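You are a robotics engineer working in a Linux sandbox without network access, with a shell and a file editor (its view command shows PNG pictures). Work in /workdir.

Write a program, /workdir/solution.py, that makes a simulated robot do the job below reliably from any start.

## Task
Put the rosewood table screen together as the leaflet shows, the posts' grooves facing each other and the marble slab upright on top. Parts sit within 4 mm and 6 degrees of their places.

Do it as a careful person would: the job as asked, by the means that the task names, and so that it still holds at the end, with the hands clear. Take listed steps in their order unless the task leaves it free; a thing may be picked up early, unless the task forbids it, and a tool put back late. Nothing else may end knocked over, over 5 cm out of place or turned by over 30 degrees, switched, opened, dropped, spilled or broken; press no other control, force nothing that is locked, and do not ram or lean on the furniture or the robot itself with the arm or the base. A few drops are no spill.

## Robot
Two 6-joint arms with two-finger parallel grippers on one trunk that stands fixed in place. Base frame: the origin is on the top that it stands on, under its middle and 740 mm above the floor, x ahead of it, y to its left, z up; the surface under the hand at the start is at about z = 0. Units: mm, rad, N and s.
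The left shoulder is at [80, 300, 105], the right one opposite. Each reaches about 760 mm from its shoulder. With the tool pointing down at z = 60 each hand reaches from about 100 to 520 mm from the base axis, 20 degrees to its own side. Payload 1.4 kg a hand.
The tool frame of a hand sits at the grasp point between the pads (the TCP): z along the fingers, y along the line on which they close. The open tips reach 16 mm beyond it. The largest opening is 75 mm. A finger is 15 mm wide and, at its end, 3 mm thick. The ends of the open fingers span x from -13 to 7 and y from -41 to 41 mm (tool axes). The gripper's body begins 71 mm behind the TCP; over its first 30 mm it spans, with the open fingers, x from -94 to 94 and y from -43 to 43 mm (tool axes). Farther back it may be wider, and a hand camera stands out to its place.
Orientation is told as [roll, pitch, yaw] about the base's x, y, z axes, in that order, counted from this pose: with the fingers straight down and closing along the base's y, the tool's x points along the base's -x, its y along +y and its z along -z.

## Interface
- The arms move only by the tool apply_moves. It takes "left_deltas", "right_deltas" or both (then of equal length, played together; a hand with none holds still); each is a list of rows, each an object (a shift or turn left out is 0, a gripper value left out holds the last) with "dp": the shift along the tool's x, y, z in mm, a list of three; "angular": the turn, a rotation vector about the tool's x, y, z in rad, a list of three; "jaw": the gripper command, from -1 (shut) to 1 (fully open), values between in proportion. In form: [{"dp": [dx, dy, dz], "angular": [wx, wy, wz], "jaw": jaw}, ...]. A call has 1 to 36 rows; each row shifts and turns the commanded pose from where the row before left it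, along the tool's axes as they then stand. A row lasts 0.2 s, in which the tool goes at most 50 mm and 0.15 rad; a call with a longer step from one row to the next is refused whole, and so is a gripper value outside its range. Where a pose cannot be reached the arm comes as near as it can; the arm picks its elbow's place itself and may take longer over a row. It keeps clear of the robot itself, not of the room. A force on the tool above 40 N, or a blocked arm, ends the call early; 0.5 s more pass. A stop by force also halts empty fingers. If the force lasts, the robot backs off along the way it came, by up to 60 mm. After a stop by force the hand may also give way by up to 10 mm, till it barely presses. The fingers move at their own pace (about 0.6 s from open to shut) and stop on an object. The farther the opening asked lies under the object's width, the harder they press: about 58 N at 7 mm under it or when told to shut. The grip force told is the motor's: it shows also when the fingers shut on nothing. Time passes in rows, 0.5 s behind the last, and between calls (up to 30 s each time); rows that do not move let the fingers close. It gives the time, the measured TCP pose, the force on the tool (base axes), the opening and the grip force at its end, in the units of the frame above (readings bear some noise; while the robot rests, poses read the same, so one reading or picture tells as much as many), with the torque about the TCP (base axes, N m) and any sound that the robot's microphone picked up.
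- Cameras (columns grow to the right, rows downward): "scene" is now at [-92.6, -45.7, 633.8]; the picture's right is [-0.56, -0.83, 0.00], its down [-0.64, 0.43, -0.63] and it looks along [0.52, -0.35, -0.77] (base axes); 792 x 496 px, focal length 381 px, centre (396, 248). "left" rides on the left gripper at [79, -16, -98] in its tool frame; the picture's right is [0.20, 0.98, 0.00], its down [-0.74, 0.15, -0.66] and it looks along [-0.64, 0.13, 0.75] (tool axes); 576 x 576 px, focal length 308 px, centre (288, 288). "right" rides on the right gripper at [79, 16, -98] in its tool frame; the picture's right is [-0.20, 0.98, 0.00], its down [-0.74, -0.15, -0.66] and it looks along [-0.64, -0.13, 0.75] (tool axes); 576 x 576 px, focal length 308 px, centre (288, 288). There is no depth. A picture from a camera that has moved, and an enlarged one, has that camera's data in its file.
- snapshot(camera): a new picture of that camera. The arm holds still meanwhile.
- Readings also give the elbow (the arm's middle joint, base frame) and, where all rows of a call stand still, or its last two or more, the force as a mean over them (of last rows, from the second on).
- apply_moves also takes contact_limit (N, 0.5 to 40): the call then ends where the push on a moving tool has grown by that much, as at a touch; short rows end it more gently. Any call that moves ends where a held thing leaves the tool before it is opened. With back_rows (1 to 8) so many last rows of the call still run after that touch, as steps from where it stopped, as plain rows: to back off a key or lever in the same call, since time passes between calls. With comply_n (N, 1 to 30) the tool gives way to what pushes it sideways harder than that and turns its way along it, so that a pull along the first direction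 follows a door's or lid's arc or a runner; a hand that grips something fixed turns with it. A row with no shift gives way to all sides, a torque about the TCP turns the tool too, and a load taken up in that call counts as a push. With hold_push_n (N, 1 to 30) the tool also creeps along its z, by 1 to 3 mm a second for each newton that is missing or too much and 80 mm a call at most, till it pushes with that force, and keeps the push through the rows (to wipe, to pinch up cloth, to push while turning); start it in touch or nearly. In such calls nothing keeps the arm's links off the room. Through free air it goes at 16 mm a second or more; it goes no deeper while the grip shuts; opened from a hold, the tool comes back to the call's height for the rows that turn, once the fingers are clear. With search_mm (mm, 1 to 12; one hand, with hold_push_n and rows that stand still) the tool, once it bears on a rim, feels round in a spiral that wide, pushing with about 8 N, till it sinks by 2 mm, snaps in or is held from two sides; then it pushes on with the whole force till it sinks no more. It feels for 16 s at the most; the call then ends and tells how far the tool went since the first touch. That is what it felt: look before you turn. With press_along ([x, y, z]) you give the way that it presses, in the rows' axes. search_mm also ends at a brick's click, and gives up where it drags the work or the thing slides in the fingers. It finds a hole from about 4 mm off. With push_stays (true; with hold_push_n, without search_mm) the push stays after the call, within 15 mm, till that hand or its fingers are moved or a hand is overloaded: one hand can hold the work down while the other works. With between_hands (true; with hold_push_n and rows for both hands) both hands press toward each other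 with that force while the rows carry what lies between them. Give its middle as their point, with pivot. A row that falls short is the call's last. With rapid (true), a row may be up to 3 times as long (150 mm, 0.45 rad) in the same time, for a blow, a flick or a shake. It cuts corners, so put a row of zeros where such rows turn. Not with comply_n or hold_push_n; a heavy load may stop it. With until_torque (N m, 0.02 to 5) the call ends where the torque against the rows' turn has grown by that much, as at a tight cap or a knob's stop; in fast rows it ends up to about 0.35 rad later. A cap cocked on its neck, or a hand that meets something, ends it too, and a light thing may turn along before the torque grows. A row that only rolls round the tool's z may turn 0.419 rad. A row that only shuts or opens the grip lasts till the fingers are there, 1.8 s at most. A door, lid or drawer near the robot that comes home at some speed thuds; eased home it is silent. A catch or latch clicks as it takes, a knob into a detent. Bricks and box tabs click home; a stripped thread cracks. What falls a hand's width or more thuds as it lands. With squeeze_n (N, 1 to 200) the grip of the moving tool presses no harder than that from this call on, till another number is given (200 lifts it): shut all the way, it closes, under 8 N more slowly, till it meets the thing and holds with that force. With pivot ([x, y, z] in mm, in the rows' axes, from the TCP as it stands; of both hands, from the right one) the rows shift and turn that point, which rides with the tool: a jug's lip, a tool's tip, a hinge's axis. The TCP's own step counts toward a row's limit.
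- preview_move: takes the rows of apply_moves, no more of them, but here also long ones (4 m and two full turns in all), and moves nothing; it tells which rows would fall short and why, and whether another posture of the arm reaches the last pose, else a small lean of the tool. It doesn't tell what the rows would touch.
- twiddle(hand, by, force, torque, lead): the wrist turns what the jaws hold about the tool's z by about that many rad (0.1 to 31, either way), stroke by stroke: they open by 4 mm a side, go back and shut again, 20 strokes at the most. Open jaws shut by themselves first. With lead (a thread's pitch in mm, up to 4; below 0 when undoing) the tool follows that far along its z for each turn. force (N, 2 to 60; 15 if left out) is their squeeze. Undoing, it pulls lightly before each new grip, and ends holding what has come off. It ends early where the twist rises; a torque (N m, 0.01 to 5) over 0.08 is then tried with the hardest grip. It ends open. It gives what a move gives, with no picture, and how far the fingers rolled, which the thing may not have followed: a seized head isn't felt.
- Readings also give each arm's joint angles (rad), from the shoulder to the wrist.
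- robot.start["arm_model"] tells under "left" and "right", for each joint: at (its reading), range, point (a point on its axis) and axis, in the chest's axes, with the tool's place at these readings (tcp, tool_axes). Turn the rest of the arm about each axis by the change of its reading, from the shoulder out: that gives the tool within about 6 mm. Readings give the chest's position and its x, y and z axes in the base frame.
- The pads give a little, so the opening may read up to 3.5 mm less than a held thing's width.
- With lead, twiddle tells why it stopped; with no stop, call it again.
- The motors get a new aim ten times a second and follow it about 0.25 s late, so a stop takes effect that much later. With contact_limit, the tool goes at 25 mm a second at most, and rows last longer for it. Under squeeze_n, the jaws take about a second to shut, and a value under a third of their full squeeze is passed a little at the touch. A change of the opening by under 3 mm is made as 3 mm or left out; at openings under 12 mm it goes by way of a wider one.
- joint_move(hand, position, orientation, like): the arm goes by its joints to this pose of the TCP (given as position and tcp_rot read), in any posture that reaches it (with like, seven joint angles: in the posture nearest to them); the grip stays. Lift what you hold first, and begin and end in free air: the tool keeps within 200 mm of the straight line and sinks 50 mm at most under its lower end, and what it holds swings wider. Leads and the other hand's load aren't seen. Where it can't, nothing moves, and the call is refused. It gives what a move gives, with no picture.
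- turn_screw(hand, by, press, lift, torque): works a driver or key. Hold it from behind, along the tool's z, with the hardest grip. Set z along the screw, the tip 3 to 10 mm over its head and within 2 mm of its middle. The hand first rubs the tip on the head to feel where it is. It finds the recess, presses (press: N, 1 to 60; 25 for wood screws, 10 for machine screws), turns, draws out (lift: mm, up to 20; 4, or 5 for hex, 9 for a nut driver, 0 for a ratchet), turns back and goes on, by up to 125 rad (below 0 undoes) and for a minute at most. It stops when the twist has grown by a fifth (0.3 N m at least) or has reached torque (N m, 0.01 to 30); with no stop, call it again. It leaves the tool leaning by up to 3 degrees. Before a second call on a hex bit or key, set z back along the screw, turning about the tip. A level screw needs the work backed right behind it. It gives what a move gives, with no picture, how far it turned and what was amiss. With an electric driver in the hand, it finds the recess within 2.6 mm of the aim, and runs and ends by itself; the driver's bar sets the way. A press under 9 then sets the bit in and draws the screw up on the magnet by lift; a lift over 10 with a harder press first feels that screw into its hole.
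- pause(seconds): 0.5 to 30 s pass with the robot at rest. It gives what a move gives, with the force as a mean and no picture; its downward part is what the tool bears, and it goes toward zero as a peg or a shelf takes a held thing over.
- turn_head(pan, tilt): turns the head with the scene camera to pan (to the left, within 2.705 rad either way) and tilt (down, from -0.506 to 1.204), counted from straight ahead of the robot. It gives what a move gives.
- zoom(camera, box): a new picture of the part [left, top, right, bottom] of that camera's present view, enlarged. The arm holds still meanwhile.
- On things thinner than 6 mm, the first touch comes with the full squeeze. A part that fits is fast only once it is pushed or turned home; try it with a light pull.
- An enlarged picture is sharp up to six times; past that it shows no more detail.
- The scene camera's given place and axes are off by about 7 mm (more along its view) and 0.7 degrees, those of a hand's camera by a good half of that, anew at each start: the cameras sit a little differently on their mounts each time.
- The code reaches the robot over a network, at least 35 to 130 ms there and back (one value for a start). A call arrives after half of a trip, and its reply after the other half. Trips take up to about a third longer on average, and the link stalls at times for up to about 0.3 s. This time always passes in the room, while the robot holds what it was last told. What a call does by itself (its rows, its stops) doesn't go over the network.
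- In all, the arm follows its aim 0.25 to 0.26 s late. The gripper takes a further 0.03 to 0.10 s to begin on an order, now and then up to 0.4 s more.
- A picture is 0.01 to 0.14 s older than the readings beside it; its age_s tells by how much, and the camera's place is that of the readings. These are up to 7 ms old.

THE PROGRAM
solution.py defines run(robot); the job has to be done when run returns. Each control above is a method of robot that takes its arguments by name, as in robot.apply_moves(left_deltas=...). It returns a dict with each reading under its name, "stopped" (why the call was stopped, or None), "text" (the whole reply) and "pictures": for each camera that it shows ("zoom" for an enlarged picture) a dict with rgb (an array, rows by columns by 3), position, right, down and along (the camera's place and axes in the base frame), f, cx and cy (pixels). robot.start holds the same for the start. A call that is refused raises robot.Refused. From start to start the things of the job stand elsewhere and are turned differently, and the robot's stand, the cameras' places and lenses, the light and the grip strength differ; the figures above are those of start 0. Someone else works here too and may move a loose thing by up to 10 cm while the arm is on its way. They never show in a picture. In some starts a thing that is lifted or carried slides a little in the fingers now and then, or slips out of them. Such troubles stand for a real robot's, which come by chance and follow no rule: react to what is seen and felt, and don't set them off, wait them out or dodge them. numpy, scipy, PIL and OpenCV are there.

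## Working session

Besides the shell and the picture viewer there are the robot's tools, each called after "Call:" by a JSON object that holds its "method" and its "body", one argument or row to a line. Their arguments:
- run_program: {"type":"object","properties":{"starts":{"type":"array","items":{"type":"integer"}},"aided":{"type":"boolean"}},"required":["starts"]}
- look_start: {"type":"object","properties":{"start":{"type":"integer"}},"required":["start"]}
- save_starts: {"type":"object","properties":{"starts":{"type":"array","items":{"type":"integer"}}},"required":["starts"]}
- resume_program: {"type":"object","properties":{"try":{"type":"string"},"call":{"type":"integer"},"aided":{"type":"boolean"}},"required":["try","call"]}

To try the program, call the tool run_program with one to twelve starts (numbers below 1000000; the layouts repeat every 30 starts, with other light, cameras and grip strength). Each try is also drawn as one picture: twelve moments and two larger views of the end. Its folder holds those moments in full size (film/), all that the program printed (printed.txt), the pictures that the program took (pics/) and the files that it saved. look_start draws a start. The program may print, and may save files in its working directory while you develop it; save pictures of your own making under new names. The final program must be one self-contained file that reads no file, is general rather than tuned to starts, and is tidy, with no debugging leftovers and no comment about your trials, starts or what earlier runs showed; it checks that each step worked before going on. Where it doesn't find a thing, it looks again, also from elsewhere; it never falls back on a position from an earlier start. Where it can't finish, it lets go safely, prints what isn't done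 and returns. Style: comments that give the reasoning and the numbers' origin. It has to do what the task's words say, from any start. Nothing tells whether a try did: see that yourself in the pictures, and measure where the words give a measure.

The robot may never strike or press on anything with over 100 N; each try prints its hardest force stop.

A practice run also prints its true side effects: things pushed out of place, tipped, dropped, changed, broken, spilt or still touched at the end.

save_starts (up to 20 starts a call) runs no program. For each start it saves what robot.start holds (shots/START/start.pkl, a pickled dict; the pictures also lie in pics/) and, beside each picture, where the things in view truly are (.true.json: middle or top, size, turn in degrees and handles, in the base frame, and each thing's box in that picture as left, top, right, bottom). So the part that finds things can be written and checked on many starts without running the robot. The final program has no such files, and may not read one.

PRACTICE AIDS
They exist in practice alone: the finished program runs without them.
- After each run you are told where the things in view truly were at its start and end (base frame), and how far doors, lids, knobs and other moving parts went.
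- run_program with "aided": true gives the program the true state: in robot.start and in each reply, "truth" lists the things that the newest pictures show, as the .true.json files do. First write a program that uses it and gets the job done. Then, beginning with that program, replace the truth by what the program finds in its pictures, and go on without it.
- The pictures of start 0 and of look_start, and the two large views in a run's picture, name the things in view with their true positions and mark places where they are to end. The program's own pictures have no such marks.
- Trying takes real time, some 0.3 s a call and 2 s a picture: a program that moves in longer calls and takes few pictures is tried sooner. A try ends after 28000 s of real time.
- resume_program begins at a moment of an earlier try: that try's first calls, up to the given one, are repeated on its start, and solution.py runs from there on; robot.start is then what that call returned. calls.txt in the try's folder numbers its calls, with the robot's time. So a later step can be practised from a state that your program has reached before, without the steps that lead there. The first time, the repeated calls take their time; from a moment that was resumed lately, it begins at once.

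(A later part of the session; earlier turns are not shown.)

```bash
cat /tmp/bash_jobs.1000/b176c7f1450b/stdout; cat /tmp/bash_jobs.1000/b176c7f1450b/stderr; cat /tmp/bash_jobs.1000/b176c7f1450b/rc; cat /tmp/t5.txt | tail -50; wc /workdir/src/*.py
```

```text
0 33s 536MB 14 S:r>(320,-300,-30)t0 p1:rt63 p2:r>(348,-512,45)t0 p2:rt55 p2:rt48 b1:rt55 b2:rt55 b3:r>(100,-130,0)t24 b3:rt0 b4:r>(100,-130,0)t24 b4:rt0 panel:rt22d8 rail:rt30 slab:rt58
1 36s 493MB 13 S:r>(360,-200,-30)t0 p2:rt55 p1:rt63 p1:rt48 b1:rt55 b2:rt55 b3:r>(130,-70,150)t24 b3:rt0 b4:l>(100,-70,-165)t10 b4:rt0 panel:rt22d8 rail:rt30 slab:rt58
2 31s 455MB 14 S:r>(300,-180,180)t0 p2:rt55 p1:r>(204,-318,75)t18 p1:rt55 p1:rt48 b3:rt10 b4:rt10 b1:r>(100,-130,30)t51 b1:rt20 b2:r>(130,-100,0)t24 b2:rt0 panel:rt22d8 rail:rt30 slab:rt58
3 51s 476MB 13 S:r>(260,0,-90)t0 p1:rt63 p2:rt63 p2:rt48 b1:lt55 b2:lt55 b3:l>(130,50,-60)t24 b3:rt0 b4:l>(190,170,-120)t24 b4:lt0 panel:lt30d16 rail:rt30 STUCK12
5 28s 511MB 12 p2:rt63 p2:rt48 p1:r>(337,-354,60)t18 p1:rt55 p1:rt48 b1:rt55 b2:rt55 b3:lt55 b4:lt48 panel:rt22d8 rail:rt30 slab:lt70
4 53s 542MB 14 S:r>(300,-220,165)t0 p1:r>(163,-446,-120)t18 p1:rt55 p2:r>(326,-523,30)t0 p2:rt55 p2:rt48 b1:rt55 b2:rt55 b3:lt55 b4:r>(130,-100,0)t24 b4:rt0 panel:rt22d8 rail:rt30 slab:rt58
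6 40s 547MB 16 S:r>(320,-360,-45)t0 p2:rt72 p2:rt48 p1:r>(168,-422,45)t18 p1:rt63 p1:rt48 b1:rt55 b2:rt55 b3:r>(190,-70,-15)t24 b3:rt0 b4:r>(190,-10,-15)t24 b4:rt0 panel:rt22d8 rail:r>(430,-520,0)t37 rail:rt30 slab:rt58
7 41s 497MB 14 S:r>(280,-180,0)t0 p2:rt55 p1:r>(152,-408,-135)t18 p1:rt55 p1:rt48 b1:rt55 b3:rt10 b2:r>(250,-340,60)t24 b2:rt0 b4:r>(100,-100,-60)t51 b4:rt0 panel:rt22d8 rail:rt30 slab:rt58
9 34s 477MB 13 S:r>(320,-140,0)t0 p2:rt63 p2:rt48 p1:r>(190,-316,90)t18 p1:rt63 p1:rt48 b1:rt30 b2:rt30 b3:lt55 b4:lt48 panel:rt22d8 rail:rt30 slab:rt58
8 37s 501MB 13 S:r>(280,-160,0)t0 p1:rt63 p1:rt48 p2:r>(384,-378,75)t0 p2:rt63 p2:rt48 b1:rt55 b2:rt55 b3:lt55 b4:lt48 panel:rt22d8 rail:rt30 slab:rt58
11 43s 439MB 13 S:r>(240,0,90)t0 p1:rt63 p2:rt63 p2:rt48 b1:lt55 b2:lt55 b3:l>(130,20,-60)t24 b3:rt0 b4:l>(160,170,-120)t24 b4:lt0 panel:lt30d16 rail:rt30 slab:lt50
10 51s 484MB 17 S:r>(240,-40,-90)t20 p2:rt63 p2:rt48 p1:r>(176,-228,105)t20 p1:rt55 p1:rt48 b1:l>(340,-40,0)t42 b1:rt55 b2:l>(340,-40,0)t24 b2:lt55 b3:l>(100,80,-15)t18 b3:rt0 b4:l>(370,110,-105)t18 b4:lt0 panel:lt22d4 rail:rt30 STUCK16
13 46s 491MB 12 S:r>(300,-240,-135)t0 p1:r>(204,-348,75)t27 p1:rt55 p2:rt63 p2:rt48 b1:rt10 b2:rt20 b3:rt10 b4:rt10 panel:rt22d8 rail:rt30 slab:rt58
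12 65s 502MB 15 S:r>(300,-280,0)t0 p1:r>(108,-474,-165)t18 p1:rt55 rail:r>(370,-460,120)t22 S:r>(300,-360,15)t35 p2:r>(326,-493,30)t0 p2:rt55 p2:rt48 b1:rt10 b2:rt10 b3:rt10 b4:rt10 panel:rt22d8 rail:rt22 slab:rt58
14 55s 505MB 15 rail:r>(310,-70,0)t0 S:r>(340,-180,0)t0 p2:rt55 p1:r>(206,-422,-105)t18 p1:rt55 p1:rt48 b1:rt55 b2:lt48 b3:r>(130,-100,105)t24 b3:rt55 b4:r>(130,-100,0)t24 b4:rt0 panel:rt22d8 rail:rt22 slab:rt58
15 48s 505MB 17 rail:r>(310,-190,0)t0 S:r>(240,-100,15)t0 p1:rt63 p1:rt48 p2:rt70 p2:rt48 b1:l>(370,20,-30)t24 b1:rt20 b2:l>(280,140,120)t0 b2:rt55 b3:r>(250,-310,-135)t51 b3:rt0 b4:r>(250,-310,-135)t51 b4:rt0 panel:rt22d8 rail:rt22 slab:rt58
17 35s 492MB 16 rail:r>(430,-520,15)t30 S:r>(340,-400,-60)t0 p1:rt63 p1:rt48 p2:r>(277,-414,60)t20 p2:rt63 p2:rt48 b1:rt55 b2:rt50 b3:r>(280,20,135)t24 b3:rt0 b4:r>(250,-220,-120)t51 b4:rt0 panel:rt22d8 rail:rt15 slab:rt58
16 45s 547MB 12 S:r>(320,-180,165)t0 p2:rt63 p1:rt63 p1:rt48 b2:rt55 b3:rt55 b4:lt55 b1:r>(160,-40,150)t24 b1:rt0 panel:rt22d8 rail:rt30 slab:lt82
18 30s 477MB 15 p2:rt63 rail:r>(220,-520,30)t0 S:r>(300,-360,15)t20 p1:r>(348,-512,45)t0 p1:rt63 p1:rt48 b4:rt10 b1:rt10 b2:l>(310,-100,-90)t24 b2:rt0 b3:r>(310,-160,105)t5 b3:rt0 panel:rt22d8 rail:rt30 slab:rt58
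19 31s 504MB 13 S:r>(260,-420,0)t0 p1:r>(247,-356,-60)t18 p1:rt55 p2:r>(277,-474,60)t0 p2:rt55 p2:rt48 b1:rt20 b2:rt20 b3:rt10 b4:rt10 panel:rt22d8 rail:rt15 slab:rt58
20 37s 527MB 13 S:r>(320,-220,-15)t0 p2:rt63 p2:rt48 p1:r>(204,-378,75)t18 p1:rt63 p1:rt48 b1:rt55 b2:rt55 b3:lt55 b4:lt55 panel:rt22d8 rail:rt30 slab:rt58
21 39s 487MB 15 S:r>(260,-180,180)t0 p2:rt55 p1:r>(152,-408,-135)t18 p1:rt55 p1:rt48 b1:lt55 b2:lt55 b3:l>(130,-40,-150)t24 b3:rt0 b4:l>(100,-70,-165)t24 b4:rt10 panel:rt22d8 S:l>(240,-160,-165)t44 rail:rt30 slab:rt58
23 42s 507MB 13 S:r>(320,-200,-15)t0 p2:rt55 p1:r>(152,-408,-135)t18 p1:rt55 p1:rt48 b1:rt30 b2:rt30 b3:lt55 b4:l>(160,80,0)t24 b4:rt0 panel:rt22d8 rail:rt30 slab:rt58
22 51s 523MB 14 S:r>(320,-340,180)t0 p1:r>(206,-493,30)t0 p1:rt55 S:r>(300,-360,-165)t35 p2:r>(326,-523,30)t0 p2:rt55 p2:rt48 b1:rt55 b2:rt30 b4:rt10 b3:rt10 panel:rt22d8 rail:rt30 slab:rt58
24 36s 494MB 14 S:r>(280,-160,180)t0 p2:rt63 p2:rt48 p1:r>(152,-378,-135)t18 p1:rt63 p1:rt48 b1:rt55 b2:rt55 b3:lt55 b4:r>(160,20,150)t24 b4:rt0 panel:rt22d8 rail:rt30 slab:rt58
25 40s 475MB 13 S:r>(220,-100,15)t0 p1:r>(280,-346,90)t0 p1:rt63 p2:r>(220,-346,90)t18 p2:rt63 p2:rt48 b1:rt55 b2:rt55 b3:lt55 b4:lt55 panel:rt22d8 rail:rt30 slab:rt58
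26 45s 463MB 15 S:r>(240,-80,-105)t0 p2:rt55 p1:r>(190,-256,90)t20 p1:rt55 p1:rt48 b1:lt55 b2:lt30 b3:l>(130,-10,-105)t24 b3:rt0 b4:l>(130,-10,-105)t24 b4:rt0 S:r>(240,-80,-90)t44 panel:lt30d16 rail:rt30 slab:lt50
27 71s 533MB 15 S:l>(260,140,-60)t0 p1:l>(84,137,150)t20 p1:rt55 p2:l>(78,124,165)t20 p2:rt55 p2:rt48 b3:lt40 b4:lt30 b1:l>(430,200,60)t24 b1:lt0 b2:l>(430,200,60)t24 b2:lt0 panel:lt30d16 rail:lt30 slab:lt58
28 37s 511MB 14 S:r>(280,-160,0)t0 p2:rt63 p2:rt48 p1:r>(190,-316,90)t18 p1:rt63 p1:rt48 b1:rt55 b2:rt48 b4:rt10 b3:r>(220,-340,60)t24 b3:rt0 panel:rt22d8 rail:rt30 slab:rt58
   226   1273   9719 /workdir/src/a_geometry.py
   121    812   5847 /workdir/src/b_parts.py
   147   1118   7814 /workdir/src/c_body.py
   185   1150   9474 /workdir/src/d_belief.py
   340   2507  18734 /workdir/src/e_vision.py
   109    937   5976 /workdir/src/f_grasps.py
   566   4127  33434 /workdir/src/g_plan.py
   171    972   8323 /workdir/src/h_arm.py
   311   2013  17703 /workdir/src/i_eyes.py
   506   2951  25710 /workdir/src/j_job.py
  2682  17860 142734 totalcat: /tmp/bash_jobs.1000/b176c7f1450b/rc: No such file or directory
```

```bash
cd /workdir/src; cat g_plan.py | head -330
```

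```text
# ---------------------------------------------------------------------------------------------
# Where an arm has room
# ---------------------------------------------------------------------------------------------

TIGHT = 2.5            # least clearance of a hand that creeps, guided by a close look
ROOMY = 18.0           # clearance on the way: a moving arm trails its aim and cuts corners
SLACK_NOW, SLACK_LATER = 0.07, 0.13    # rad to spare in the joints, now and for later steps
WALL = 3000.0
DETOURS = np.array([(0, 0, 40), (0, 0, 90), (0, 0, 150), (60, 0, 40), (-60, 0, 40), (0, 60, 40), (0, -60, 40),
                    (40, 90, 120), (40, -90, 120)])    # shifts of the hand that may lead round an obstacle


def grown(points, margin):
    """Outline from above of the points, with a margin round it."""
    angles = np.arange(16 if margin else 1) * np.pi / 8
    points = points[:, None, :2] + margin * np.c_[np.cos(angles), np.sin(angles)]
    return cv2.convexHull(points.reshape(-1, 2).astype(np.float32))[:, 0]


def prisms_of(bodies, margin=0.0):
    """Outline from above and height of each solid."""
    solids = [apply(pose, solid) for body, pose in bodies for solid in body.solids]
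    return [(grown(solid, margin), solid[:, 2].max() + margin) for solid in solids]


def bodies_of(scene, without=()):
    return [(shape_of(name), pose) for name, pose in scene.items() if name not in without]


def open_skin(side, grasp):
    return hand_skin(side, grasp.opening)


def laden_skin(side, grasp, name):
    return np.vstack([hand_skin(side, grasp.width), apply(inverse(grasp.pose), shape_of(name).skin)])


class Space:
    """Obstacles as a relief with 1 mm cells.  Nothing here overhangs, so up is always free.

    `terraces` are nested outlines with the height that is to be kept inside them; outside the
    first there is wall.  `arm` is the linkage that is to move among the obstacles.
    """

    def __init__(self, prisms, terraces=(), arm=None):
        self.prisms, self.terraces, self.arm = sorted(prisms, key=lambda prism: prism[1]), terraces, arm
        outlines = np.vstack([outline for outline, _ in terraces or prisms])
        self.origin = outlines.min(0) - 45
        self.size = (outlines.max(0) + 45 - self.origin).astype(int)
        self.reliefs = {}

    def relief(self, margin):
        """Heights in tenths of a millimetre, grown by the margin."""
        if margin not in self.reliefs:
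            heights = np.full(self.size[::-1], 10 * (WALL if self.terraces else -WALL), np.int16)
            for outline, top in self.terraces:
                cv2.fillConvexPoly(heights, (outline - self.origin).astype(np.int32), 10 * (top + margin))
            for outline, top in self.prisms:
                outline = np.round((outline - self.origin) * 8).astype(np.int32)
                cv2.fillConvexPoly(heights, outline, 10 * float(top + margin), shift=3)
                cv2.polylines(heights, [outline], True, 10 * float(top + margin), int(2 * margin), shift=3)
            self.reliefs[margin] = heights
        return self.reliefs[margin]

    def clear(self, points, margin, table=True):
        """Whether all points (along the last axis but one) keep the margin, also from the table."""
        x = np.clip(points[..., 0] + (0.5 - self.origin[0]), 0, self.size[0] - 1).astype(int)
        y = np.clip(points[..., 1] + (0.5 - self.origin[1]), 0, self.size[1] - 1).astype(int)
        heights = self.relief(margin)[y, x] / 10
        return (points[..., 2] > (np.maximum(heights, margin) if table else heights)).all(-1)

    def tightness(self, side, grasp, hand):
        """Cost of how near the hand, shut or open, comes to anything."""
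        skin = apply(hand, np.vstack([hand_skin(side, grasp.width), open_skin(side, grasp)]))
        cost = np.inf
        for margin, then in ((TIGHT, 3.0), (4.0, 1.0), (6.5, 0.0)):
            if skin[:, 2].min() < TIGHT or not self.clear(skin, margin, table=False):
                break
            cost = then
        return cost

    def fits(self, q, skin, margin, table=True, arm_margin=ROOMY):
        """Whether the arm, with these points on its tool, is in reach and clear, for each row of q."""
        # To be held back does no harm, so for a pick in a tight spot it may be risked.
        good = (slack(q) > 0.03) & ~self.arm.guarded(q, min(2 * margin - 7, 10))
        links = self.arm.links(q[good])
        arm = np.concatenate([apply(links[link], LINKS[link].skin[::3]) for link in (2, 3)], 1)
        good[good] = self.clear(apply(links[-1], skin), margin, table) & self.clear(arm, max(margin, arm_margin))
        return good

    def strain(self, hands, rise, least):
        """Cost of reaching each of these tool poses and of rising from it; infinite if impossible."""
        spare = np.minimum(*(slack(self.arm.joints(shift(z=z) @ hands)) for z in (0, rise)))
        far = np.linalg.norm(hands[..., :2, 3] - self.arm.base[:2, 3], axis=-1)
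        # Far out the arm is softer and less exact.  Keeping to one arm saves getting to know the other.
        cost = 20 * np.maximum(0.28 - spare, 0) + np.maximum(far - 420, 0) / 80 + 0.5 * (self.arm.side == 'left')
        return np.where(spare > least, cost, np.inf)

    def reach(self, grasp, poses, rise, least, margin):
        """Cost of holding a part at each of many poses; the check of the clearance is coarse."""
        hands = poses @ grasp.pose
        cost = self.strain(hands, rise, least)
        good = np.isfinite(cost)
        skin = open_skin(self.arm.side, grasp)[::17]
        good[good] = self.fits(self.arm.joints(hands[good]), skin, margin, table=False)
        return np.where(good, cost + grasp.cost, np.inf)

    def way_out(self, hand, skin):
        """Shifts to the corners of a way from a tight spot into free air, or None."""
        way = self.straight_way(hand, skin)
        if way is not None:
            return way[None]
        if self.fits(self.arm.joints(shift(z=[4]) @ hand), skin, TIGHT - 0.5)[0]:
            for rise in (40 * UP, 64 * UP):
                way = self.straight_way(shift(*rise) @ hand, skin)
                if way is not None:
                    return np.array([rise, rise + way])
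        return None

    def straight_way(self, hand, skin):
        """The shift along a short straight way into free air, or None."""
        # The fingers close along a level line, and slide off a part at right angles to it.
        level = apply(turn(Z, np.array([0, 4, 1, 3, 5, 7, 2, 6]) * np.pi / 4), np.cross(hand[None, :3, 1], UP))[:, 0]
        ways = [UP] + [unit(way + rise * UP) for rise in (1.5, 0.5, 0) for way in level]
        found = []
        for way in ways:
            steps = np.arange(1, 45)[:, None] * 4.0 * way
            q = self.arm.joints(shift(*steps.T) @ hand)
            for k in range(1, min([len(steps)] + [end for end, _ in found]), 2):
                if slack(q[k]) < 0.05 or not self.fits(q[k - 1:k + 1], skin, TIGHT - 0.5).all():
                    break
                if self.fits(q[k:k + 1], skin, ROOMY + 2)[0]:
                    found.append((k - 8, steps[k]))    # a later way has to be 30 mm shorter to win
                    break
        return found[-1][1] if found else None

    def route(self, start, goal, skin, margin):
        """Joint angles of the corners of the shortest free way through some likely postures, or None."""
        ends = np.clip([start, goal], JOINT_LOW + 0.04, JOINT_HIGH - 0.04)    # either may be at a limit
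        aside = self.arm.joints(shift(*DETOURS.T)[:, None] @ self.arm.tool(ends)).reshape(-1, 6)
        reared = [q + share * (np.r_[q[0], PARKED[1:4], q[4:]] - q) for q in ends for share in (0.35, 0.7, 1)]
        lifted = [q - [0, shoulder, elbow, 0, 0, 0] for q in ends
                  for shoulder, elbow in ((0.15, 0), (0.3, 0), (0.5, 0), (0.3, -0.1), (0.6, -0.15), (0, 0.2))]
        nodes = np.vstack([aside, reared, lifted, *(np.r_[q[0], PARKED[1:]] for q in ends)])
        nodes = np.vstack([ends, nodes[self.fits(nodes, skin, margin) & (slack(nodes) > 0.05)]])
        lengths = np.linalg.norm((nodes[:, None] - nodes) * [1, 1, 1, 0.6, 0.5, 0.3], axis=2) + 0.1

        @functools.cache
        def free(i, j):
            way = self.arm.between(nodes[i], nodes[j], 12)
            return all(self.fits(way[k::4], skin, margin, arm_margin=margin).all() for k in (2, 0, 1, 3))

        # Checking a leg is slow, so only those of the shortest way are checked, and struck out.
        while (onward := dijkstra(lengths, indices=1, return_predecessors=True)[1])[0] >= 0:
            path = [0]
            while path[-1] != 1:
                path.append(onward[path[-1]])
            blocked = next((leg for leg in zip(path, path[1:]) if not free(*leg)), None)
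            if blocked is None:
                return [*nodes[path[1:-1]], goal]
            lengths[blocked] = lengths[blocked[::-1]] = np.inf
        return None


def inside(outline, points):
    normals = (np.roll(outline, -1, 0) - outline)[:, ::-1] * [-1, 1]
    return (points[..., :2] @ normals.T >= (outline * normals).sum(1)).all(-1)


class Room:
    """What is not part of the job: the robot's fixed parts, the resting arm, other kits and walls."""

    def __init__(self, belief, parked, first_reach):
        self.belief, self.parked, self.first_reach = belief, parked, first_reach
        self.known = np.zeros((0, 3))
        self.limits = self.top = self.terraces = None

    def widen(self, scene):
        """Table and room are convex, so all is safe that lies between things known to be safe."""
        middle = np.mean([pose[:3, 3] for name, pose in scene.items() if kind_of(name) != 'leaflet'], 0)
        for name, pose in scene.items():
            if kind_of(name) != 'leaflet':
                self.known = np.vstack([self.known, apply(pose, shape_of(name).corners)])
            elif abs(inverse(pose)[0] @ [*middle, 1]) < 340:    # not the leaflet of the next kit
                self.known = np.vstack([self.known, apply(pose, box((-210, 210), [0], [0]))])
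        # The robot stands on the table, too.  The things lie well inside the table's rim.
        feet = np.clip(self.known, [30, -300, 0], [30, 300, 0])
        points = np.vstack([self.known, feet])
        self.top = grown(points, 45)
        # A robot is set up where it can turn about: its elbows stand out by 190 mm.
        turrets = np.array([arm.base[:3, 3] for arm in NOMINAL.values()])
        self.limits = grown(np.vstack([grown(points, 170), grown(self.first_reach, 30), grown(turrets, 215)]), 0)
        # Beyond this kit's place stands another: small blocks nearby, a column farther off.
        self.terraces = [(self.limits, 150.0), (grown(points, 170), 40.0), (self.top, -WALL)]

    def spots(self, step):
        """A grid of poses on the table, within good reach of an arm."""
        places = np.mgrid[100:560:step, -640:640:step].reshape(2, -1).T
        away = np.min([np.linalg.norm(places - arm.base[:2, 3], axis=1) for arm in NOMINAL.values()], 0)
        places = places[inside(self.top, places) & (away < 440)]
        return (shift(*places.T)[:, None] @ turn(Z, np.arange(0, 360, 15) * DEG)).reshape(-1, 4, 4)

    def space(self, side, bodies):
        """The space for this arm, or for a thing on the table (side None)."""
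        resting = [piece for other in SIDES if side not in (None, other)
                   for piece in self.belief.linkage(other).bodies(self.parked[other], WIDEST)]
        # The robot holds an arm back when it comes within some 28 mm of the other.
        prisms = prisms_of(bodies + self.belief.fixed_bodies()) + prisms_of(resting, 28.0)
        return Space(prisms, self.terraces, side and self.belief.linkage(side))


# ---------------------------------------------------------------------------------------------
# Planning.  Costs are on one scale, on which an extra pick and place is ten.
# ---------------------------------------------------------------------------------------------

HOVER = 8.0            # height over the mouth of a seat at which a part is lined up
LIFT_OUT = SLOT_DEPTH + HOVER
EXTRA_MOVE = 10.0
# Degrees by which the hand may lean sideways, as the pads will square the part up: away from the
# slab, which stands right beside the panel, or toward a part at the limit of its reach.
LEANS = {'panel': (0, 5, -5, 7, -7, 9, -9)}
OUT_OF_REACH = 35.0    # a seat for which the stand will have to be dragged, with its parts in it

# One pick and place.  `hand` is the tool's pose at the pick and `goal` the part's at the end, both
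# in the base frame; the part is let go `drop` above the goal, which lies in `seat`, if in any.
# `ways` lead into free air: from the pick, from the lifted part, from the entry and from the goal.
Move = namedtuple('Move', 'name side grasp hand goal seat drop ways', defaults=[None])
NO_MOVE = (np.inf, None)


def entry_of(name, pose, seated):
    """Where a part waits before it goes down to this pose; a bracket also keeps off its post."""
    kind = kind_of(name)
    if not seated:
        return shift(z=LIFT_OUT) @ pose
    return shift(z=TRAVEL[kind] + HOVER) @ pose @ shift(x=-4.0 * (kind == 'bracket'))


def frame_of(seats):
    """The stand with parts in these seats, in its own frame."""
    return Space(prisms_of(bodies_of({'stand': np.eye(4), **{seat: SEATS[seat] for seat in seats}})))


def free_ways(*ends):
    """The ways into free air from these (space, pose of the hand, skin); None if one is blocked."""
    ways = []
    for space, hand, skin in ends:
        ways.append(space.way_out(hand, skin))
        if ways[-1] is None:
            return None
    return ways


def cheapest(options):
    """Tuples that begin with a cost: the finite ones, cheapest first."""
    return sorted((option for option in options if np.isfinite(option[0])), key=lambda option: option[0])


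class Planner:
    """Finds the next move for one state of the work.

    `scene` has the poses of all things; `standing` tells which part stands in which seat, and
    `filled` which of these seats are done (a post may stand in its mortise but face wrongly).
    A way to hold a thing is a `key`, (side, number of the grasp); `failed` lists the
    (name, side, grasp) that have led to trouble.
    """

    def __init__(self, room, scene, standing, filled, failed):
        self.room, self.standing, self.filled, self.failed = room, standing, filled, failed
        self.scene = {**scene, **{standing[seat]: scene['stand'] @ SEATS[seat] for seat in filled}}
        self.assembly = frozenset(['stand', *standing.values()])
        self.low = frozenset(name for name in scene if kind_of(name) in ('post', 'rail')) - self.assembly
        self.spaces, self.known_picks, self.known_ways = {}, {}, {}
        self.to_fill = sorted((seat for seat in SEATS if seat not in filled), key=lambda seat: seat not in standing)
        # The leaflet's order is kept, but the seats of one kind may be filled in any order.
        self.next_seats = [seat for seat in self.to_fill if kind_of(seat) == kind_of(self.to_fill[0])]
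        if self.to_fill[0] in standing:
            del self.next_seats[1:]

    def moved(self, name, goal):
        """The planner for the same state with one thing elsewhere."""
        change, family = goal @ inverse(self.scene[name]), self.assembly if name == 'stand' else [name]
        scene = {other: change @ pose if other in family else pose for other, pose in self.scene.items()}
        return Planner(self.room, scene, self.standing, self.filled, self.failed)

    def space(self, side, without=frozenset()):
        if (side, without) not in self.spaces:
            self.spaces[side, without] = self.room.space(side, bodies_of(self.scene, without))
        return self.spaces[side, without]

    def parts_for(self, seat):
        if seat in self.standing:
            return [self.standing[seat]]
        return [name for name in self.scene if kind_of(name) == kind_of(seat) and name not in self.assembly]

    def gone_by(self, seat):
        """The things that will have left their present places by this seat's turn."""
        return frozenset(name for name in self.scene if kind_of(name) in ORDER[:ORDER.index(kind_of(seat))])

    def picks(self, name, gone=frozenset()):
        """{key: (cost, tool pose)} for taking a thing from where it is."""
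        if (name, gone) in self.known_picks:
            return self.known_picks[name, gone]
        found = self.known_picks[name, gone] = {}
        leans = np.array(LEANS.get(kind_of(name), [0]) if name not in self.assembly else [0])
        for side, (number, grasp) in itertools.product(SIDES, enumerate(GRASPS[kind_of(name)])):
            space, key = self.space(side, gone | {name}), (side, number)
            hand = self.scene[name] @ grasp.pose
            pads = shift(*(hand @ shift(z=10))[:3, 3]) @ turn(Z, np.arctan2(hand[1, 1], hand[0, 1]) - np.pi / 2)
            raised = shift(z=(grasp.opening / 2 + 4) * np.abs(leans) * DEG)    # the lower finger keeps its height
            hands = raised @ pads @ turn(X, leans * DEG) @ inverse(pads) @ hand
            costs = space.strain(hands, LIFT_OUT + 12, SLACK_NOW) + np.abs(leans) / 2
            costs += sum(6 * np.exp(-np.dot(gap(grasp.pose, tried[2].pose), [1 / 30, 1 / (20 * DEG)]))
                         for tried in self.failed if tried[:2] == (name, side))
            for cost, hand in cheapest(zip(costs, hands)):
                if cost < found.get(key, NO_MOVE)[0]:
                    cost += space.tightness(side, grasp, hand)
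                    if cost < found.get(key, NO_MOVE)[0]:
                        found[key] = cost, hand
        return found

    def rest_of(self, name, as_it_lies=False):
        """How a thing can be set down on the table for a new grip; None if it cannot."""
        kind = kind_of(name)
        if kind not in RESTS or name in self.standing.values():
            return None
        # A post stays on the side it lies on: the fingers cannot get under it to roll it.
        rests = RESTS[kind][:None if as_it_lies or kind == 'post' else 1]
        return max(rests, key=lambda rest: rest[2, :3] @ self.scene[name][2, :3])
```

```bash
cd /workdir/src; cat g_plan.py | tail -n +331; cat f_grasps.py
```

```text
    def table_keys(self, name, as_it_lies=False):
        """The ways to hold a thing that keep the hand off the table when it rests there."""
        rest = self.rest_of(name, as_it_lies)
        return [(side, number) for side in SIDES for number, grasp in enumerate(GRASPS[kind_of(name)])
                if rest is not None and apply(rest @ grasp.pose, open_skin(side, grasp))[:, 2].min() > TIGHT]

    def beginnings(self, name, gone):
        """{key: rough cost} of getting a thing into the hand, at once or with a new grip."""
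        costs = {key: cost for key, (cost, _) in self.picks(name, gone).items()}
        extra = EXTRA_MOVE * (2.0 if kind_of(name) == 'bracket' else 1.2)    # a standing bracket may topple
        return {**{key: extra + min(costs.values(), default=np.inf) for key in self.table_keys(name)}, **costs}

    def holds(self, seat, pose, present, stands, keys, least):
        """{key: (cost for each pose of the stand, drop)} for holding a part at a pose on the stand."""
        kind, frame, found = kind_of(seat), frame_of(present), {}
        for side, number in keys:
            grasp, space = GRASPS[kind][number], self.space(side, self.assembly | self.gone_by(seat) | self.low)
            # Between the posts the hand cannot always follow a panel or rail right down.
            for drop in range(0, 37 if kind in ('panel', 'rail') else 1, 4) if grasp.square else ():
                end = shift(z=drop) @ pose
                tight = frame.tightness(side, grasp, end @ grasp.pose)
                if np.isfinite(tight):
                    cost = space.reach(grasp, stands @ end, TRAVEL[kind] + HOVER + 14 - drop, least, 100 * least)
                    found[side, number] = cost + tight + drop / 6, drop
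                    break
        return found

    def endings(self, seat, present, stands, keys, least):
        """Options (cost for each pose of the stand, key, pose on the stand, drop) for a seat."""
        kind = kind_of(seat)
        poses = [(SEATS[seat] @ symmetry, 0.0) for symmetry in SYMMETRIES[kind]]
        if kind == 'post' and seat not in self.standing:
            # A hand that has raised a post is on its groove's side, where the other post may be.
            # The tenon is square, so the post can be set in facing away and turned afterwards.
            tops = [(side, n) for side in SIDES for n, grasp in enumerate(GRASPS[kind]) if grasp.pose[2, 3] > 105]
            right = self.holds(seat, SEATS[seat], present, stands, tops, least)
            for wrong in SEATS[seat] @ turn(Z, np.array([90, -90, 180]) * DEG):
                twists = [cost + right[key][0] for key, (cost, _) in
                          self.holds(seat, wrong, present, stands, right, least).items()]
                if twists:
                    poses.append((wrong, EXTRA_MOVE + np.min(twists, 0)))
        return [(cost + extra, key, pose, drop) for pose, extra in poses
                for key, (cost, drop) in self.holds(seat, pose, present, stands, keys, least).items()]

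    def ways_out(self, name, key):
        """The ways into free air from a pick, for the open hand and the laden one; None if blocked."""
        if (name, key) not in self.known_ways:
            side, grasp, hand = key[0], GRASPS[kind_of(name)][key[1]], self.picks(name)[key][1]
            lifted = entry_of(name, hand @ inverse(grasp.pose), name in self.standing.values()) @ grasp.pose
            self.known_ways[name, key] = free_ways(
                (self.space(side), hand, open_skin(side, grasp)),
                (self.space(side, frozenset([name])), lifted, laden_skin(side, grasp, name)))
        return self.known_ways[name, key]

    def takeable(self, name, options, count):
        """The first few options (cost, key, ...) whose picks have a way out."""
        return itertools.islice((option for option in options if self.ways_out(name, option[1])), count)

    def first_passable(self, name, options, seat, helps=bool):
        """(cost, move) for the cheapest of the options (cost, key, goal, drop) that has free ways."""
        for cost, key, goal, drop in self.takeable(name, cheapest(options), 16):
            side, grasp, hand = key[0], GRASPS[kind_of(name)][key[1]], self.picks(name)[key][1]
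            during, laden = self.space(side, frozenset([name])), laden_skin(side, grasp, name)
            after = self.room.space(side, bodies_of({**self.scene, name: goal}))
            entry = entry_of(name, goal, bool(seat)) @ grasp.pose
            ways_in = free_ways((during, entry, laden),
                                (after, shift(z=drop) @ goal @ grasp.pose, open_skin(side, grasp)))
            if ways_in:
                move = Move(name, side, grasp, hand, goal, seat, drop, self.ways_out(name, key) + ways_in)
                lifted = entry_of(name, hand @ inverse(grasp.pose), name in self.standing.values()) @ grasp.pose
                start, end = (during.arm.joints(shift(*way[-1]) @ at) for way, at in zip(move.ways[1:3], (lifted, entry)))
                if during.route(start, end, laden[::5], 12.0) and helps(move):
                    return cost, move
        return NO_MOVE

    def is_free(self, name, poses, margin, without=frozenset()):
        """Whether the table is free for a thing at each of these poses."""
        skin = apply(poses, shape_of(name).skin[::5])
        return (self.space(None, without | {name}).clear(skin, margin, table=False)
                & inside(self.room.top, skin[:, ::5]).all(1))

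    def at_table(self, name, key, poses):
        space = self.space(key[0], frozenset([name]))
        return space.reach(GRASPS[kind_of(name)][key[1]], poses, LIFT_OUT + 12, SLACK_LATER, 14.0)

    def lay(self, name, poses, then, helps=bool, as_it_lies=False):
        """(cost, move) that sets a thing down at one of the poses; `then` is what follows on each."""
        poses, then, options = poses[np.isfinite(then)], then[np.isfinite(then)], []
        keys = set(self.table_keys(name, as_it_lies))
        picks = [(cost, key) for key, (cost, _) in self.picks(name).items() if key in keys]
        # Beside the best spot another good one is offered, as a spot may turn out to be walled in.
        random = np.random.default_rng(len(self.failed))
        for cost, key in picks if len(poses) else ():
            costs = cost + self.at_table(name, key, poses) + then
            other = (costs + random.uniform(0, 4, len(poses))).argmin()
            options += [(costs[k], key, poses[k], 0) for k in {costs.argmin(), other}]
        return self.first_passable(name, options, None, helps)

    def relay(self, name, worth, future, helps=bool, as_it_lies=False):
        """(cost, move) that sets a thing down where it can be taken with a better grip.

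        `worth` tells for each key what the rest costs; `future` is the planner for that time.
        """
        wanted = cheapest((worth.get(key, np.inf), key) for key in self.table_keys(name, as_it_lies))[:12]
        if not wanted:
            return NO_MOVE
        poses = self.room.spots(30) @ self.rest_of(name, as_it_lies)
        poses = poses[self.is_free(name, poses, 25.0) & future.is_free(name, poses, 25.0)]
        then = np.min([cost + future.at_table(name, key, poses) for cost, key in wanted], 0)
        far = np.linalg.norm(poses[:, :3, 3] - self.scene[name][:3, 3], axis=1)
        if kind_of(name) == 'bracket':    # should it topple, it has to be picked up from there
            then += sum(1.5 * ~self.is_free(name, poses, margin) for margin in (55.0, 85.0))
        return self.lay(name, poses, EXTRA_MOVE + then + far / 150, helps, as_it_lies)

    def options_for(self, seat, present):
        """Options (cost, key, goal, drop) for a seat with the stand where it is, and the best for each key."""
        stand, names = self.scene['stand'], self.parts_for(seat)
        keys = {key for name in names for key in [*self.picks(name), *self.table_keys(name)]}
        options = cheapest((cost[0], key, stand @ pose, drop) for cost, key, pose, drop in
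                           self.endings(seat, present, stand[None], sorted(keys), SLACK_NOW))
        return options, {key: cost for cost, key, _, _ in reversed(options)}

    def set_in(self, name, seat, options):
        """(cost, move) that takes a part straight to a seat by one of these options."""
        picks = self.picks(name)
        return self.first_passable(name, [(picks[key][0] + cost, key, *more)
                                          for cost, key, *more in options if key in picks], seat)

    def part_move(self):
        """The best move that brings a next part toward its seat with the stand where it is, or None."""
        tasks, seats = [], self.next_seats
        if not self.standing:
            # The bare stand is the same after half a turn; the order of its two seats matters.
            seats = [seats[self.outlook(self.scene['stand'] @ BOTH_WAYS, SLACK_NOW + 0.02).argmin()]]
        for seat in seats:
            options, worth = self.options_for(seat, [other for other in self.standing if other != seat])
            tasks += [(options[0][0], name, seat, options, worth) for name in self.parts_for(seat) if options]
        best = NO_MOVE
        for least, name, seat, options, _ in cheapest(tasks):
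            if least < best[0]:
                best = min(best, self.set_in(name, seat, options), key=lambda found: found[0])
        for least, name, seat, options, worth in cheapest(tasks):
            if least + 1.5 * EXTRA_MOVE < best[0]:
                cost, move = self.relay(name, worth, self,
                                        lambda move: self.moved(name, move.goal).set_in(name, seat, options)[1])
                if cost + 0.5 * EXTRA_MOVE < best[0]:
                    return move
        return best[1] or self.relay_toppled()

    def relay_toppled(self):
        """A move that lays a toppled bracket where it can be stood up again, or None."""
        for name in self.parts_for(self.next_seats[0]):
            if kind_of(name) == 'bracket' and self.scene[name][2, Z] < 0.5:
                return self.relay(name, dict.fromkeys(self.table_keys(name), 0.0), self, as_it_lies=True)[1]
        return None

    def outlook(self, stands, least):
        """Cost of the rest of the job for each pose of the stand."""
        total, can_go_on, present = 0, False, list(self.filled)
        for seat in self.to_fill:
            starts = [self.beginnings(name, self.gone_by(seat)) for name in self.parts_for(seat)]
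            options = self.endings(seat, present, stands, sorted({key for start in starts for key in start}), least)
            # Any of the loose parts may be the one that is left for this seat.
            cost = np.mean([np.min([np.full(len(stands), OUT_OF_REACH)] + [start[key] + cost for cost, key, _, _ in options
                                                                          if key in start], 0) for start in starts], 0)
            total, present = total + cost, present + [seat]
            can_go_on |= (cost < OUT_OF_REACH) & (seat in self.next_seats[:4 if self.standing else 1])
        return np.where(can_go_on, total, np.inf)

    def better_places(self, go_on_here):
        """Poses for the stand that are worth the move, their costs, and the things that lie there."""
        here, stands = self.scene['stand'], self.room.spots(20)
        stands = stands[self.is_free('stand', stands, 14.0, self.assembly | self.low)]
        skin = apply(stands, SHAPES['stand'].skin[::5])
        blocks = {name: ~Space(prisms_of([(shape_of(name), self.scene[name])])).clear(skin, 14.0, table=False)
                  for name in self.low}
        offsets = inverse(here) @ stands
        effort = np.linalg.norm(offsets[:, :2, 3], axis=1) / 100 + np.abs(np.arctan2(offsets[:, 1, 0], offsets[:, 0, 0]))
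        costs = self.outlook(stands, SLACK_LATER) + EXTRA_MOVE * (1 + sum(blocks.values()))
        costs += effort * (4.0 if self.standing else 0.2)
        worthwhile = costs < (self.outlook(here @ BOTH_WAYS, SLACK_NOW + 0.02).min() if go_on_here else np.inf)
        order = np.argsort(costs)[:worthwhile.sum()]
        return stands[order], costs[order], [[name for name in blocks if blocks[name][k]] for k in order]

    def lift_stand(self, goal):
        """The first move that carries the bare stand to the goal, or None."""
        goals = goal @ BOTH_WAYS
        worth = {key: self.at_table('stand', key, goals).min() for key in self.table_keys('stand')}
        return self.lay('stand', goals, np.zeros(2))[1] or self.relay(
            'stand', worth, self, lambda move: self.moved('stand', move.goal).lay('stand', goals, np.zeros(2))[1])[1]

    def drag_stand(self, goal):
        """The first of at most three moves that drag the stand with its parts to the goal, or None."""
        start, frame = self.scene['stand'], Space(prisms_of(bodies_of({seat: SEATS[seat] for seat in self.standing})))
        way = np.concatenate([start[None], straight(start, goal, 10, 0.05)])
        if not self.is_free('stand', way[2:], 4.0, self.assembly).all():
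            return None
        legs = [(self.space(side, self.assembly).reach(grasp, way, 20.0, SLACK_NOW + 0.03, 8.0)
                 + frame.tightness(side, grasp, grasp.pose), side, grasp) for side in SIDES for grasp in DRAG_GRASPS]
        at, first = 0, None
        for _ in range(3):
            ends = [at + np.isinf(np.append(costs[at:], np.inf)).argmax() - 1 for costs, _, _ in legs]
            best = max(range(len(legs)), key=lambda k: (ends[k], -legs[k][0][at:ends[k] + 1].max(initial=0)))
            if ends[best] <= at:
                return None
            at, (_, side, grasp) = ends[best], legs[best]
            first = first or Move('stand', side, grasp, start @ grasp.pose, way[at], None, 0)
            if at == len(way) - 1:
                ways = free_ways(*((state.space(first.side), state.scene['stand'] @ first.grasp.pose, open_skin(*first[1:3]))
                                   for state in (self, self.moved('stand', first.goal))))
                return ways and first._replace(ways=[ways[0], None, None, ways[1]])
        return None

    def next_move(self, may_move_stand):
        """The best move now, or None.  Once it bears a part the stand is moved only if it has to be."""
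        move = self.part_move()
        if move and (self.standing or not may_move_stand):
            return move
        tried = []
        for goal, _, in_the_way in zip(*self.better_places(bool(move))):
            if len(tried) > 25:
                break
            if any(far < 25 and angle < 0.2 for far, angle in (gap(goal, other) for other in tried)):
                continue
            tried.append(goal)
            future = self.moved('stand', goal)
            if in_the_way:
                seat = next(seat for seat in self.to_fill if kind_of(seat) == kind_of(in_the_way[0]))
                first = self.relay(in_the_way[0], future.options_for(seat, list(self.filled))[1], future)[1]
            else:
                first = self.drag_stand(goal) if self.standing else self.lift_stand(goal)
            if first and (in_the_way or future.part_move()):
                return first
        return move


# ---------------------------------------------------------------------------------------------
# Ways to hold each part
# ---------------------------------------------------------------------------------------------

# `pose` is the tool's in the part's frame.  A grasp that is not `square` serves only to lay a part elsewhere.
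Grasp = namedtuple('Grasp', 'pose width opening cost square', defaults=[True])
TIP_HALF = 9.5         # half the width of a fingertip
TIP_CLEAR = 3.3        # left between a fingertip and what the part lies on


def grasp_at(tip, azimuth, tilt, width, cost=0.0, roll=0):
    """Grasp with the middle of the fingertips at this point of the part."""
    # The thin parts stand close together in the holder, so the fingers open less for them.
    opening = width + (12 if width < 10 else 16)
    return Grasp(shift(*tip) @ leaning(azimuth, tilt, roll) @ shift(3.5, 0, -17), width, opening, cost)


def tip_height(floor, tilt):
    return floor + TIP_CLEAR + TIP_HALF * abs(np.sin(tilt * DEG))


def post_grasps():
    grasps = []
    for azimuth in (0, 90, 180, 270):
        half, width = (9, 20) if azimuth % 180 == 0 else (10, 18)
        # From the side: to raise a post that lies (the hand cannot be quite level over the
        # stand, hence the tilts below 90), or only to lay it down elsewhere.
        # The camera sees only up to 80 mm toward the tenon, and the mortise should be in view.
        sides = [(tilt, z, 0, max((z + 26) * np.sin(tilt * DEG) - 58, 0) / 4)
                 for tilt in (48, 55, 63, 72) for z in (34, 44, 55, 70)]
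        sides += [(tilt, z, roll, 1.0 + abs(z - 55) / 25) for tilt in (70, 90, 110) for z in (15, 55, 100)
                  for roll in (0, 180) if (tilt, z, roll) != (70, 55, 0)]
        for tilt, z, roll, cost in sides:
            # Where no table is in the way, the fingers reach right past the post for a firmer hold.
            for past, extra in [(-tip_height(-half, 90 - tilt), 0.5)] + [(12, 0)] * (tilt < 70 and z < 60):
                tip = turn(Z, azimuth * DEG)[:3, :3] @ [past, 0, z]
                grasps.append(grasp_at(tip, azimuth, tilt, width, cost + extra, roll))
        # From above: to turn a post that stands.
        for tilt in (12, 24, 36, 48):
            tip = turn(Z, azimuth * DEG)[:3, :3] @ [tilt / 5, 0, POST_LENGTH - 26]
            grasps.append(grasp_at(tip, azimuth, tilt, width, 0.5))
    return grasps


def bracket_grasps():
    """The fingers have to stay off the post, which is 1 mm from the straight edge.

    Either their sloping back edge is toward it, with the hand tilted so that this edge is
    upright, or their straight front edge is, with the camera above the post.  Where the holder
    allows neither, the bracket is stood on the table for a new grip.
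    """
    table = (    # azimuth, places of the fingertips, tilts, cost
        (0, ((8, 20), (8, 30)), (0, 12, 24, 34, 42, 48, 55), 0.0),
        (0, ((3, 15),), (42, 48, 55), 1.0),
        (0, ((8, 40),), (-10, 0, 6, 12, 18, 24, 34, 42, 48, 55, 65, 75), 1.0),
        (0, ((12, 50),), (-10, 0, 8, 15, 22, 30), 1.5),
        (180, ((4.5, 20), (4.5, 30)), (-30, -20, -10, 0), 0.5),
        (180, ((6, 42),), (-50, -40, -30, -20, -10, 0, 10), 1.0),
        (180, ((8, 50),), (-15, -10, -5, 0, 5, 10), 1.5))
    return [grasp_at((x, 0, z), azimuth, tilt, 8, cost)
            for azimuth, tips, tilts, cost in table for x, z in tips for tilt in tilts]


def toppled_bracket_grasps():
    """By the edges, at the waist or the neck, where these are parallel; tilts over 60 only shift it."""
    places = ((6.2, 23, 23.6), (12.2, 47, 11.8))    # x and z of the fingertips, and the width there
    stances = ((51, 0), (55, 0), (59, 0), (44, 180), (48, 180), (52, 180), (68, 0), (90, 0), (90, 180), (110, 0))
    return [grasp_at((x, side * -tip_height(-4, 90 - tilt), z + np.clip((tilt - 60) / 4, 0, 7)),
                     side * 90, tilt, width, 3.0, roll)._replace(square=False)
            for x, z, width in places for side in (1, -1) for tilt, roll in stances]


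def bar_grasps(floor, width):
    """Panel and rail; held off the middle, the hand fits lower between the posts."""
    return [grasp_at((x, 0, tip_height(floor, tilt)), 0, tilt, width, abs(x) / 30)
            for tilt in (-15, 0, 8, 15, 22, 30, 40) for x in (-48, -36, -24, -12, 0)]


def leaning_rail_grasps():
    """A hand that leans outward reaches farther; the pads then hold the rail by two of its edges."""
    return [Grasp(shift(z=12) @ turn(X, lean * DEG) @ shift(z=-8) @ grasp_at((0, 0, tip_height(0, tilt)), 0, tilt, 18).pose,
                  20.0, 34.0, 4.0, False) for tilt in (0, 20, 35) for lean in (-12, 12)]


def slab_grasps():
    """Over its centre of mass, as deep as the palm allows; so high up the hand has to lean."""
    return [grasp_at((x, 0, SLAB_HEIGHT - depth), 0, tilt, 14, (12 - x) / 10) for x, depth, tilt in (
        (12, 26, 34), (12, 26, 42), (12, 25, 50), (12, 22, 58), (-6, 20, 70), (-10, 17, 82))]


def stand_grasps():
    """By the middle of the beam, which is over its centre of mass."""
    return [grasp_at((0, 0, tip_height(5, tilt)), 0, tilt, 17.6, abs(tilt) / 30) for tilt in (-15, 0, 20, 35)]


def from_both_ends(grasps):
    return grasps + [grasp._replace(pose=HALF_TURN @ grasp.pose) for grasp in grasps]


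GRASPS = {'post': post_grasps(), 'bracket': bracket_grasps() + toppled_bracket_grasps(),
          'panel': from_both_ends(bar_grasps(HOLDER_TOP - SLOTS['panel'][2, 3], 8)),
          'rail': from_both_ends(bar_grasps(0, 18) + leaning_rail_grasps()),
          'slab': from_both_ends(slab_grasps()),
          'stand': from_both_ends(stand_grasps())}
# With a post in it the stand is dragged by the end of a foot, or by the beam while there is room.
DRAG_GRASPS = GRASPS['stand'] + from_both_ends([grasp_at((x, -42, tip_height(1, tilt)), 90, tilt, 28, 2.0)
                                                for x in (-POST_X, POST_X) for tilt in (44, 52)])
```

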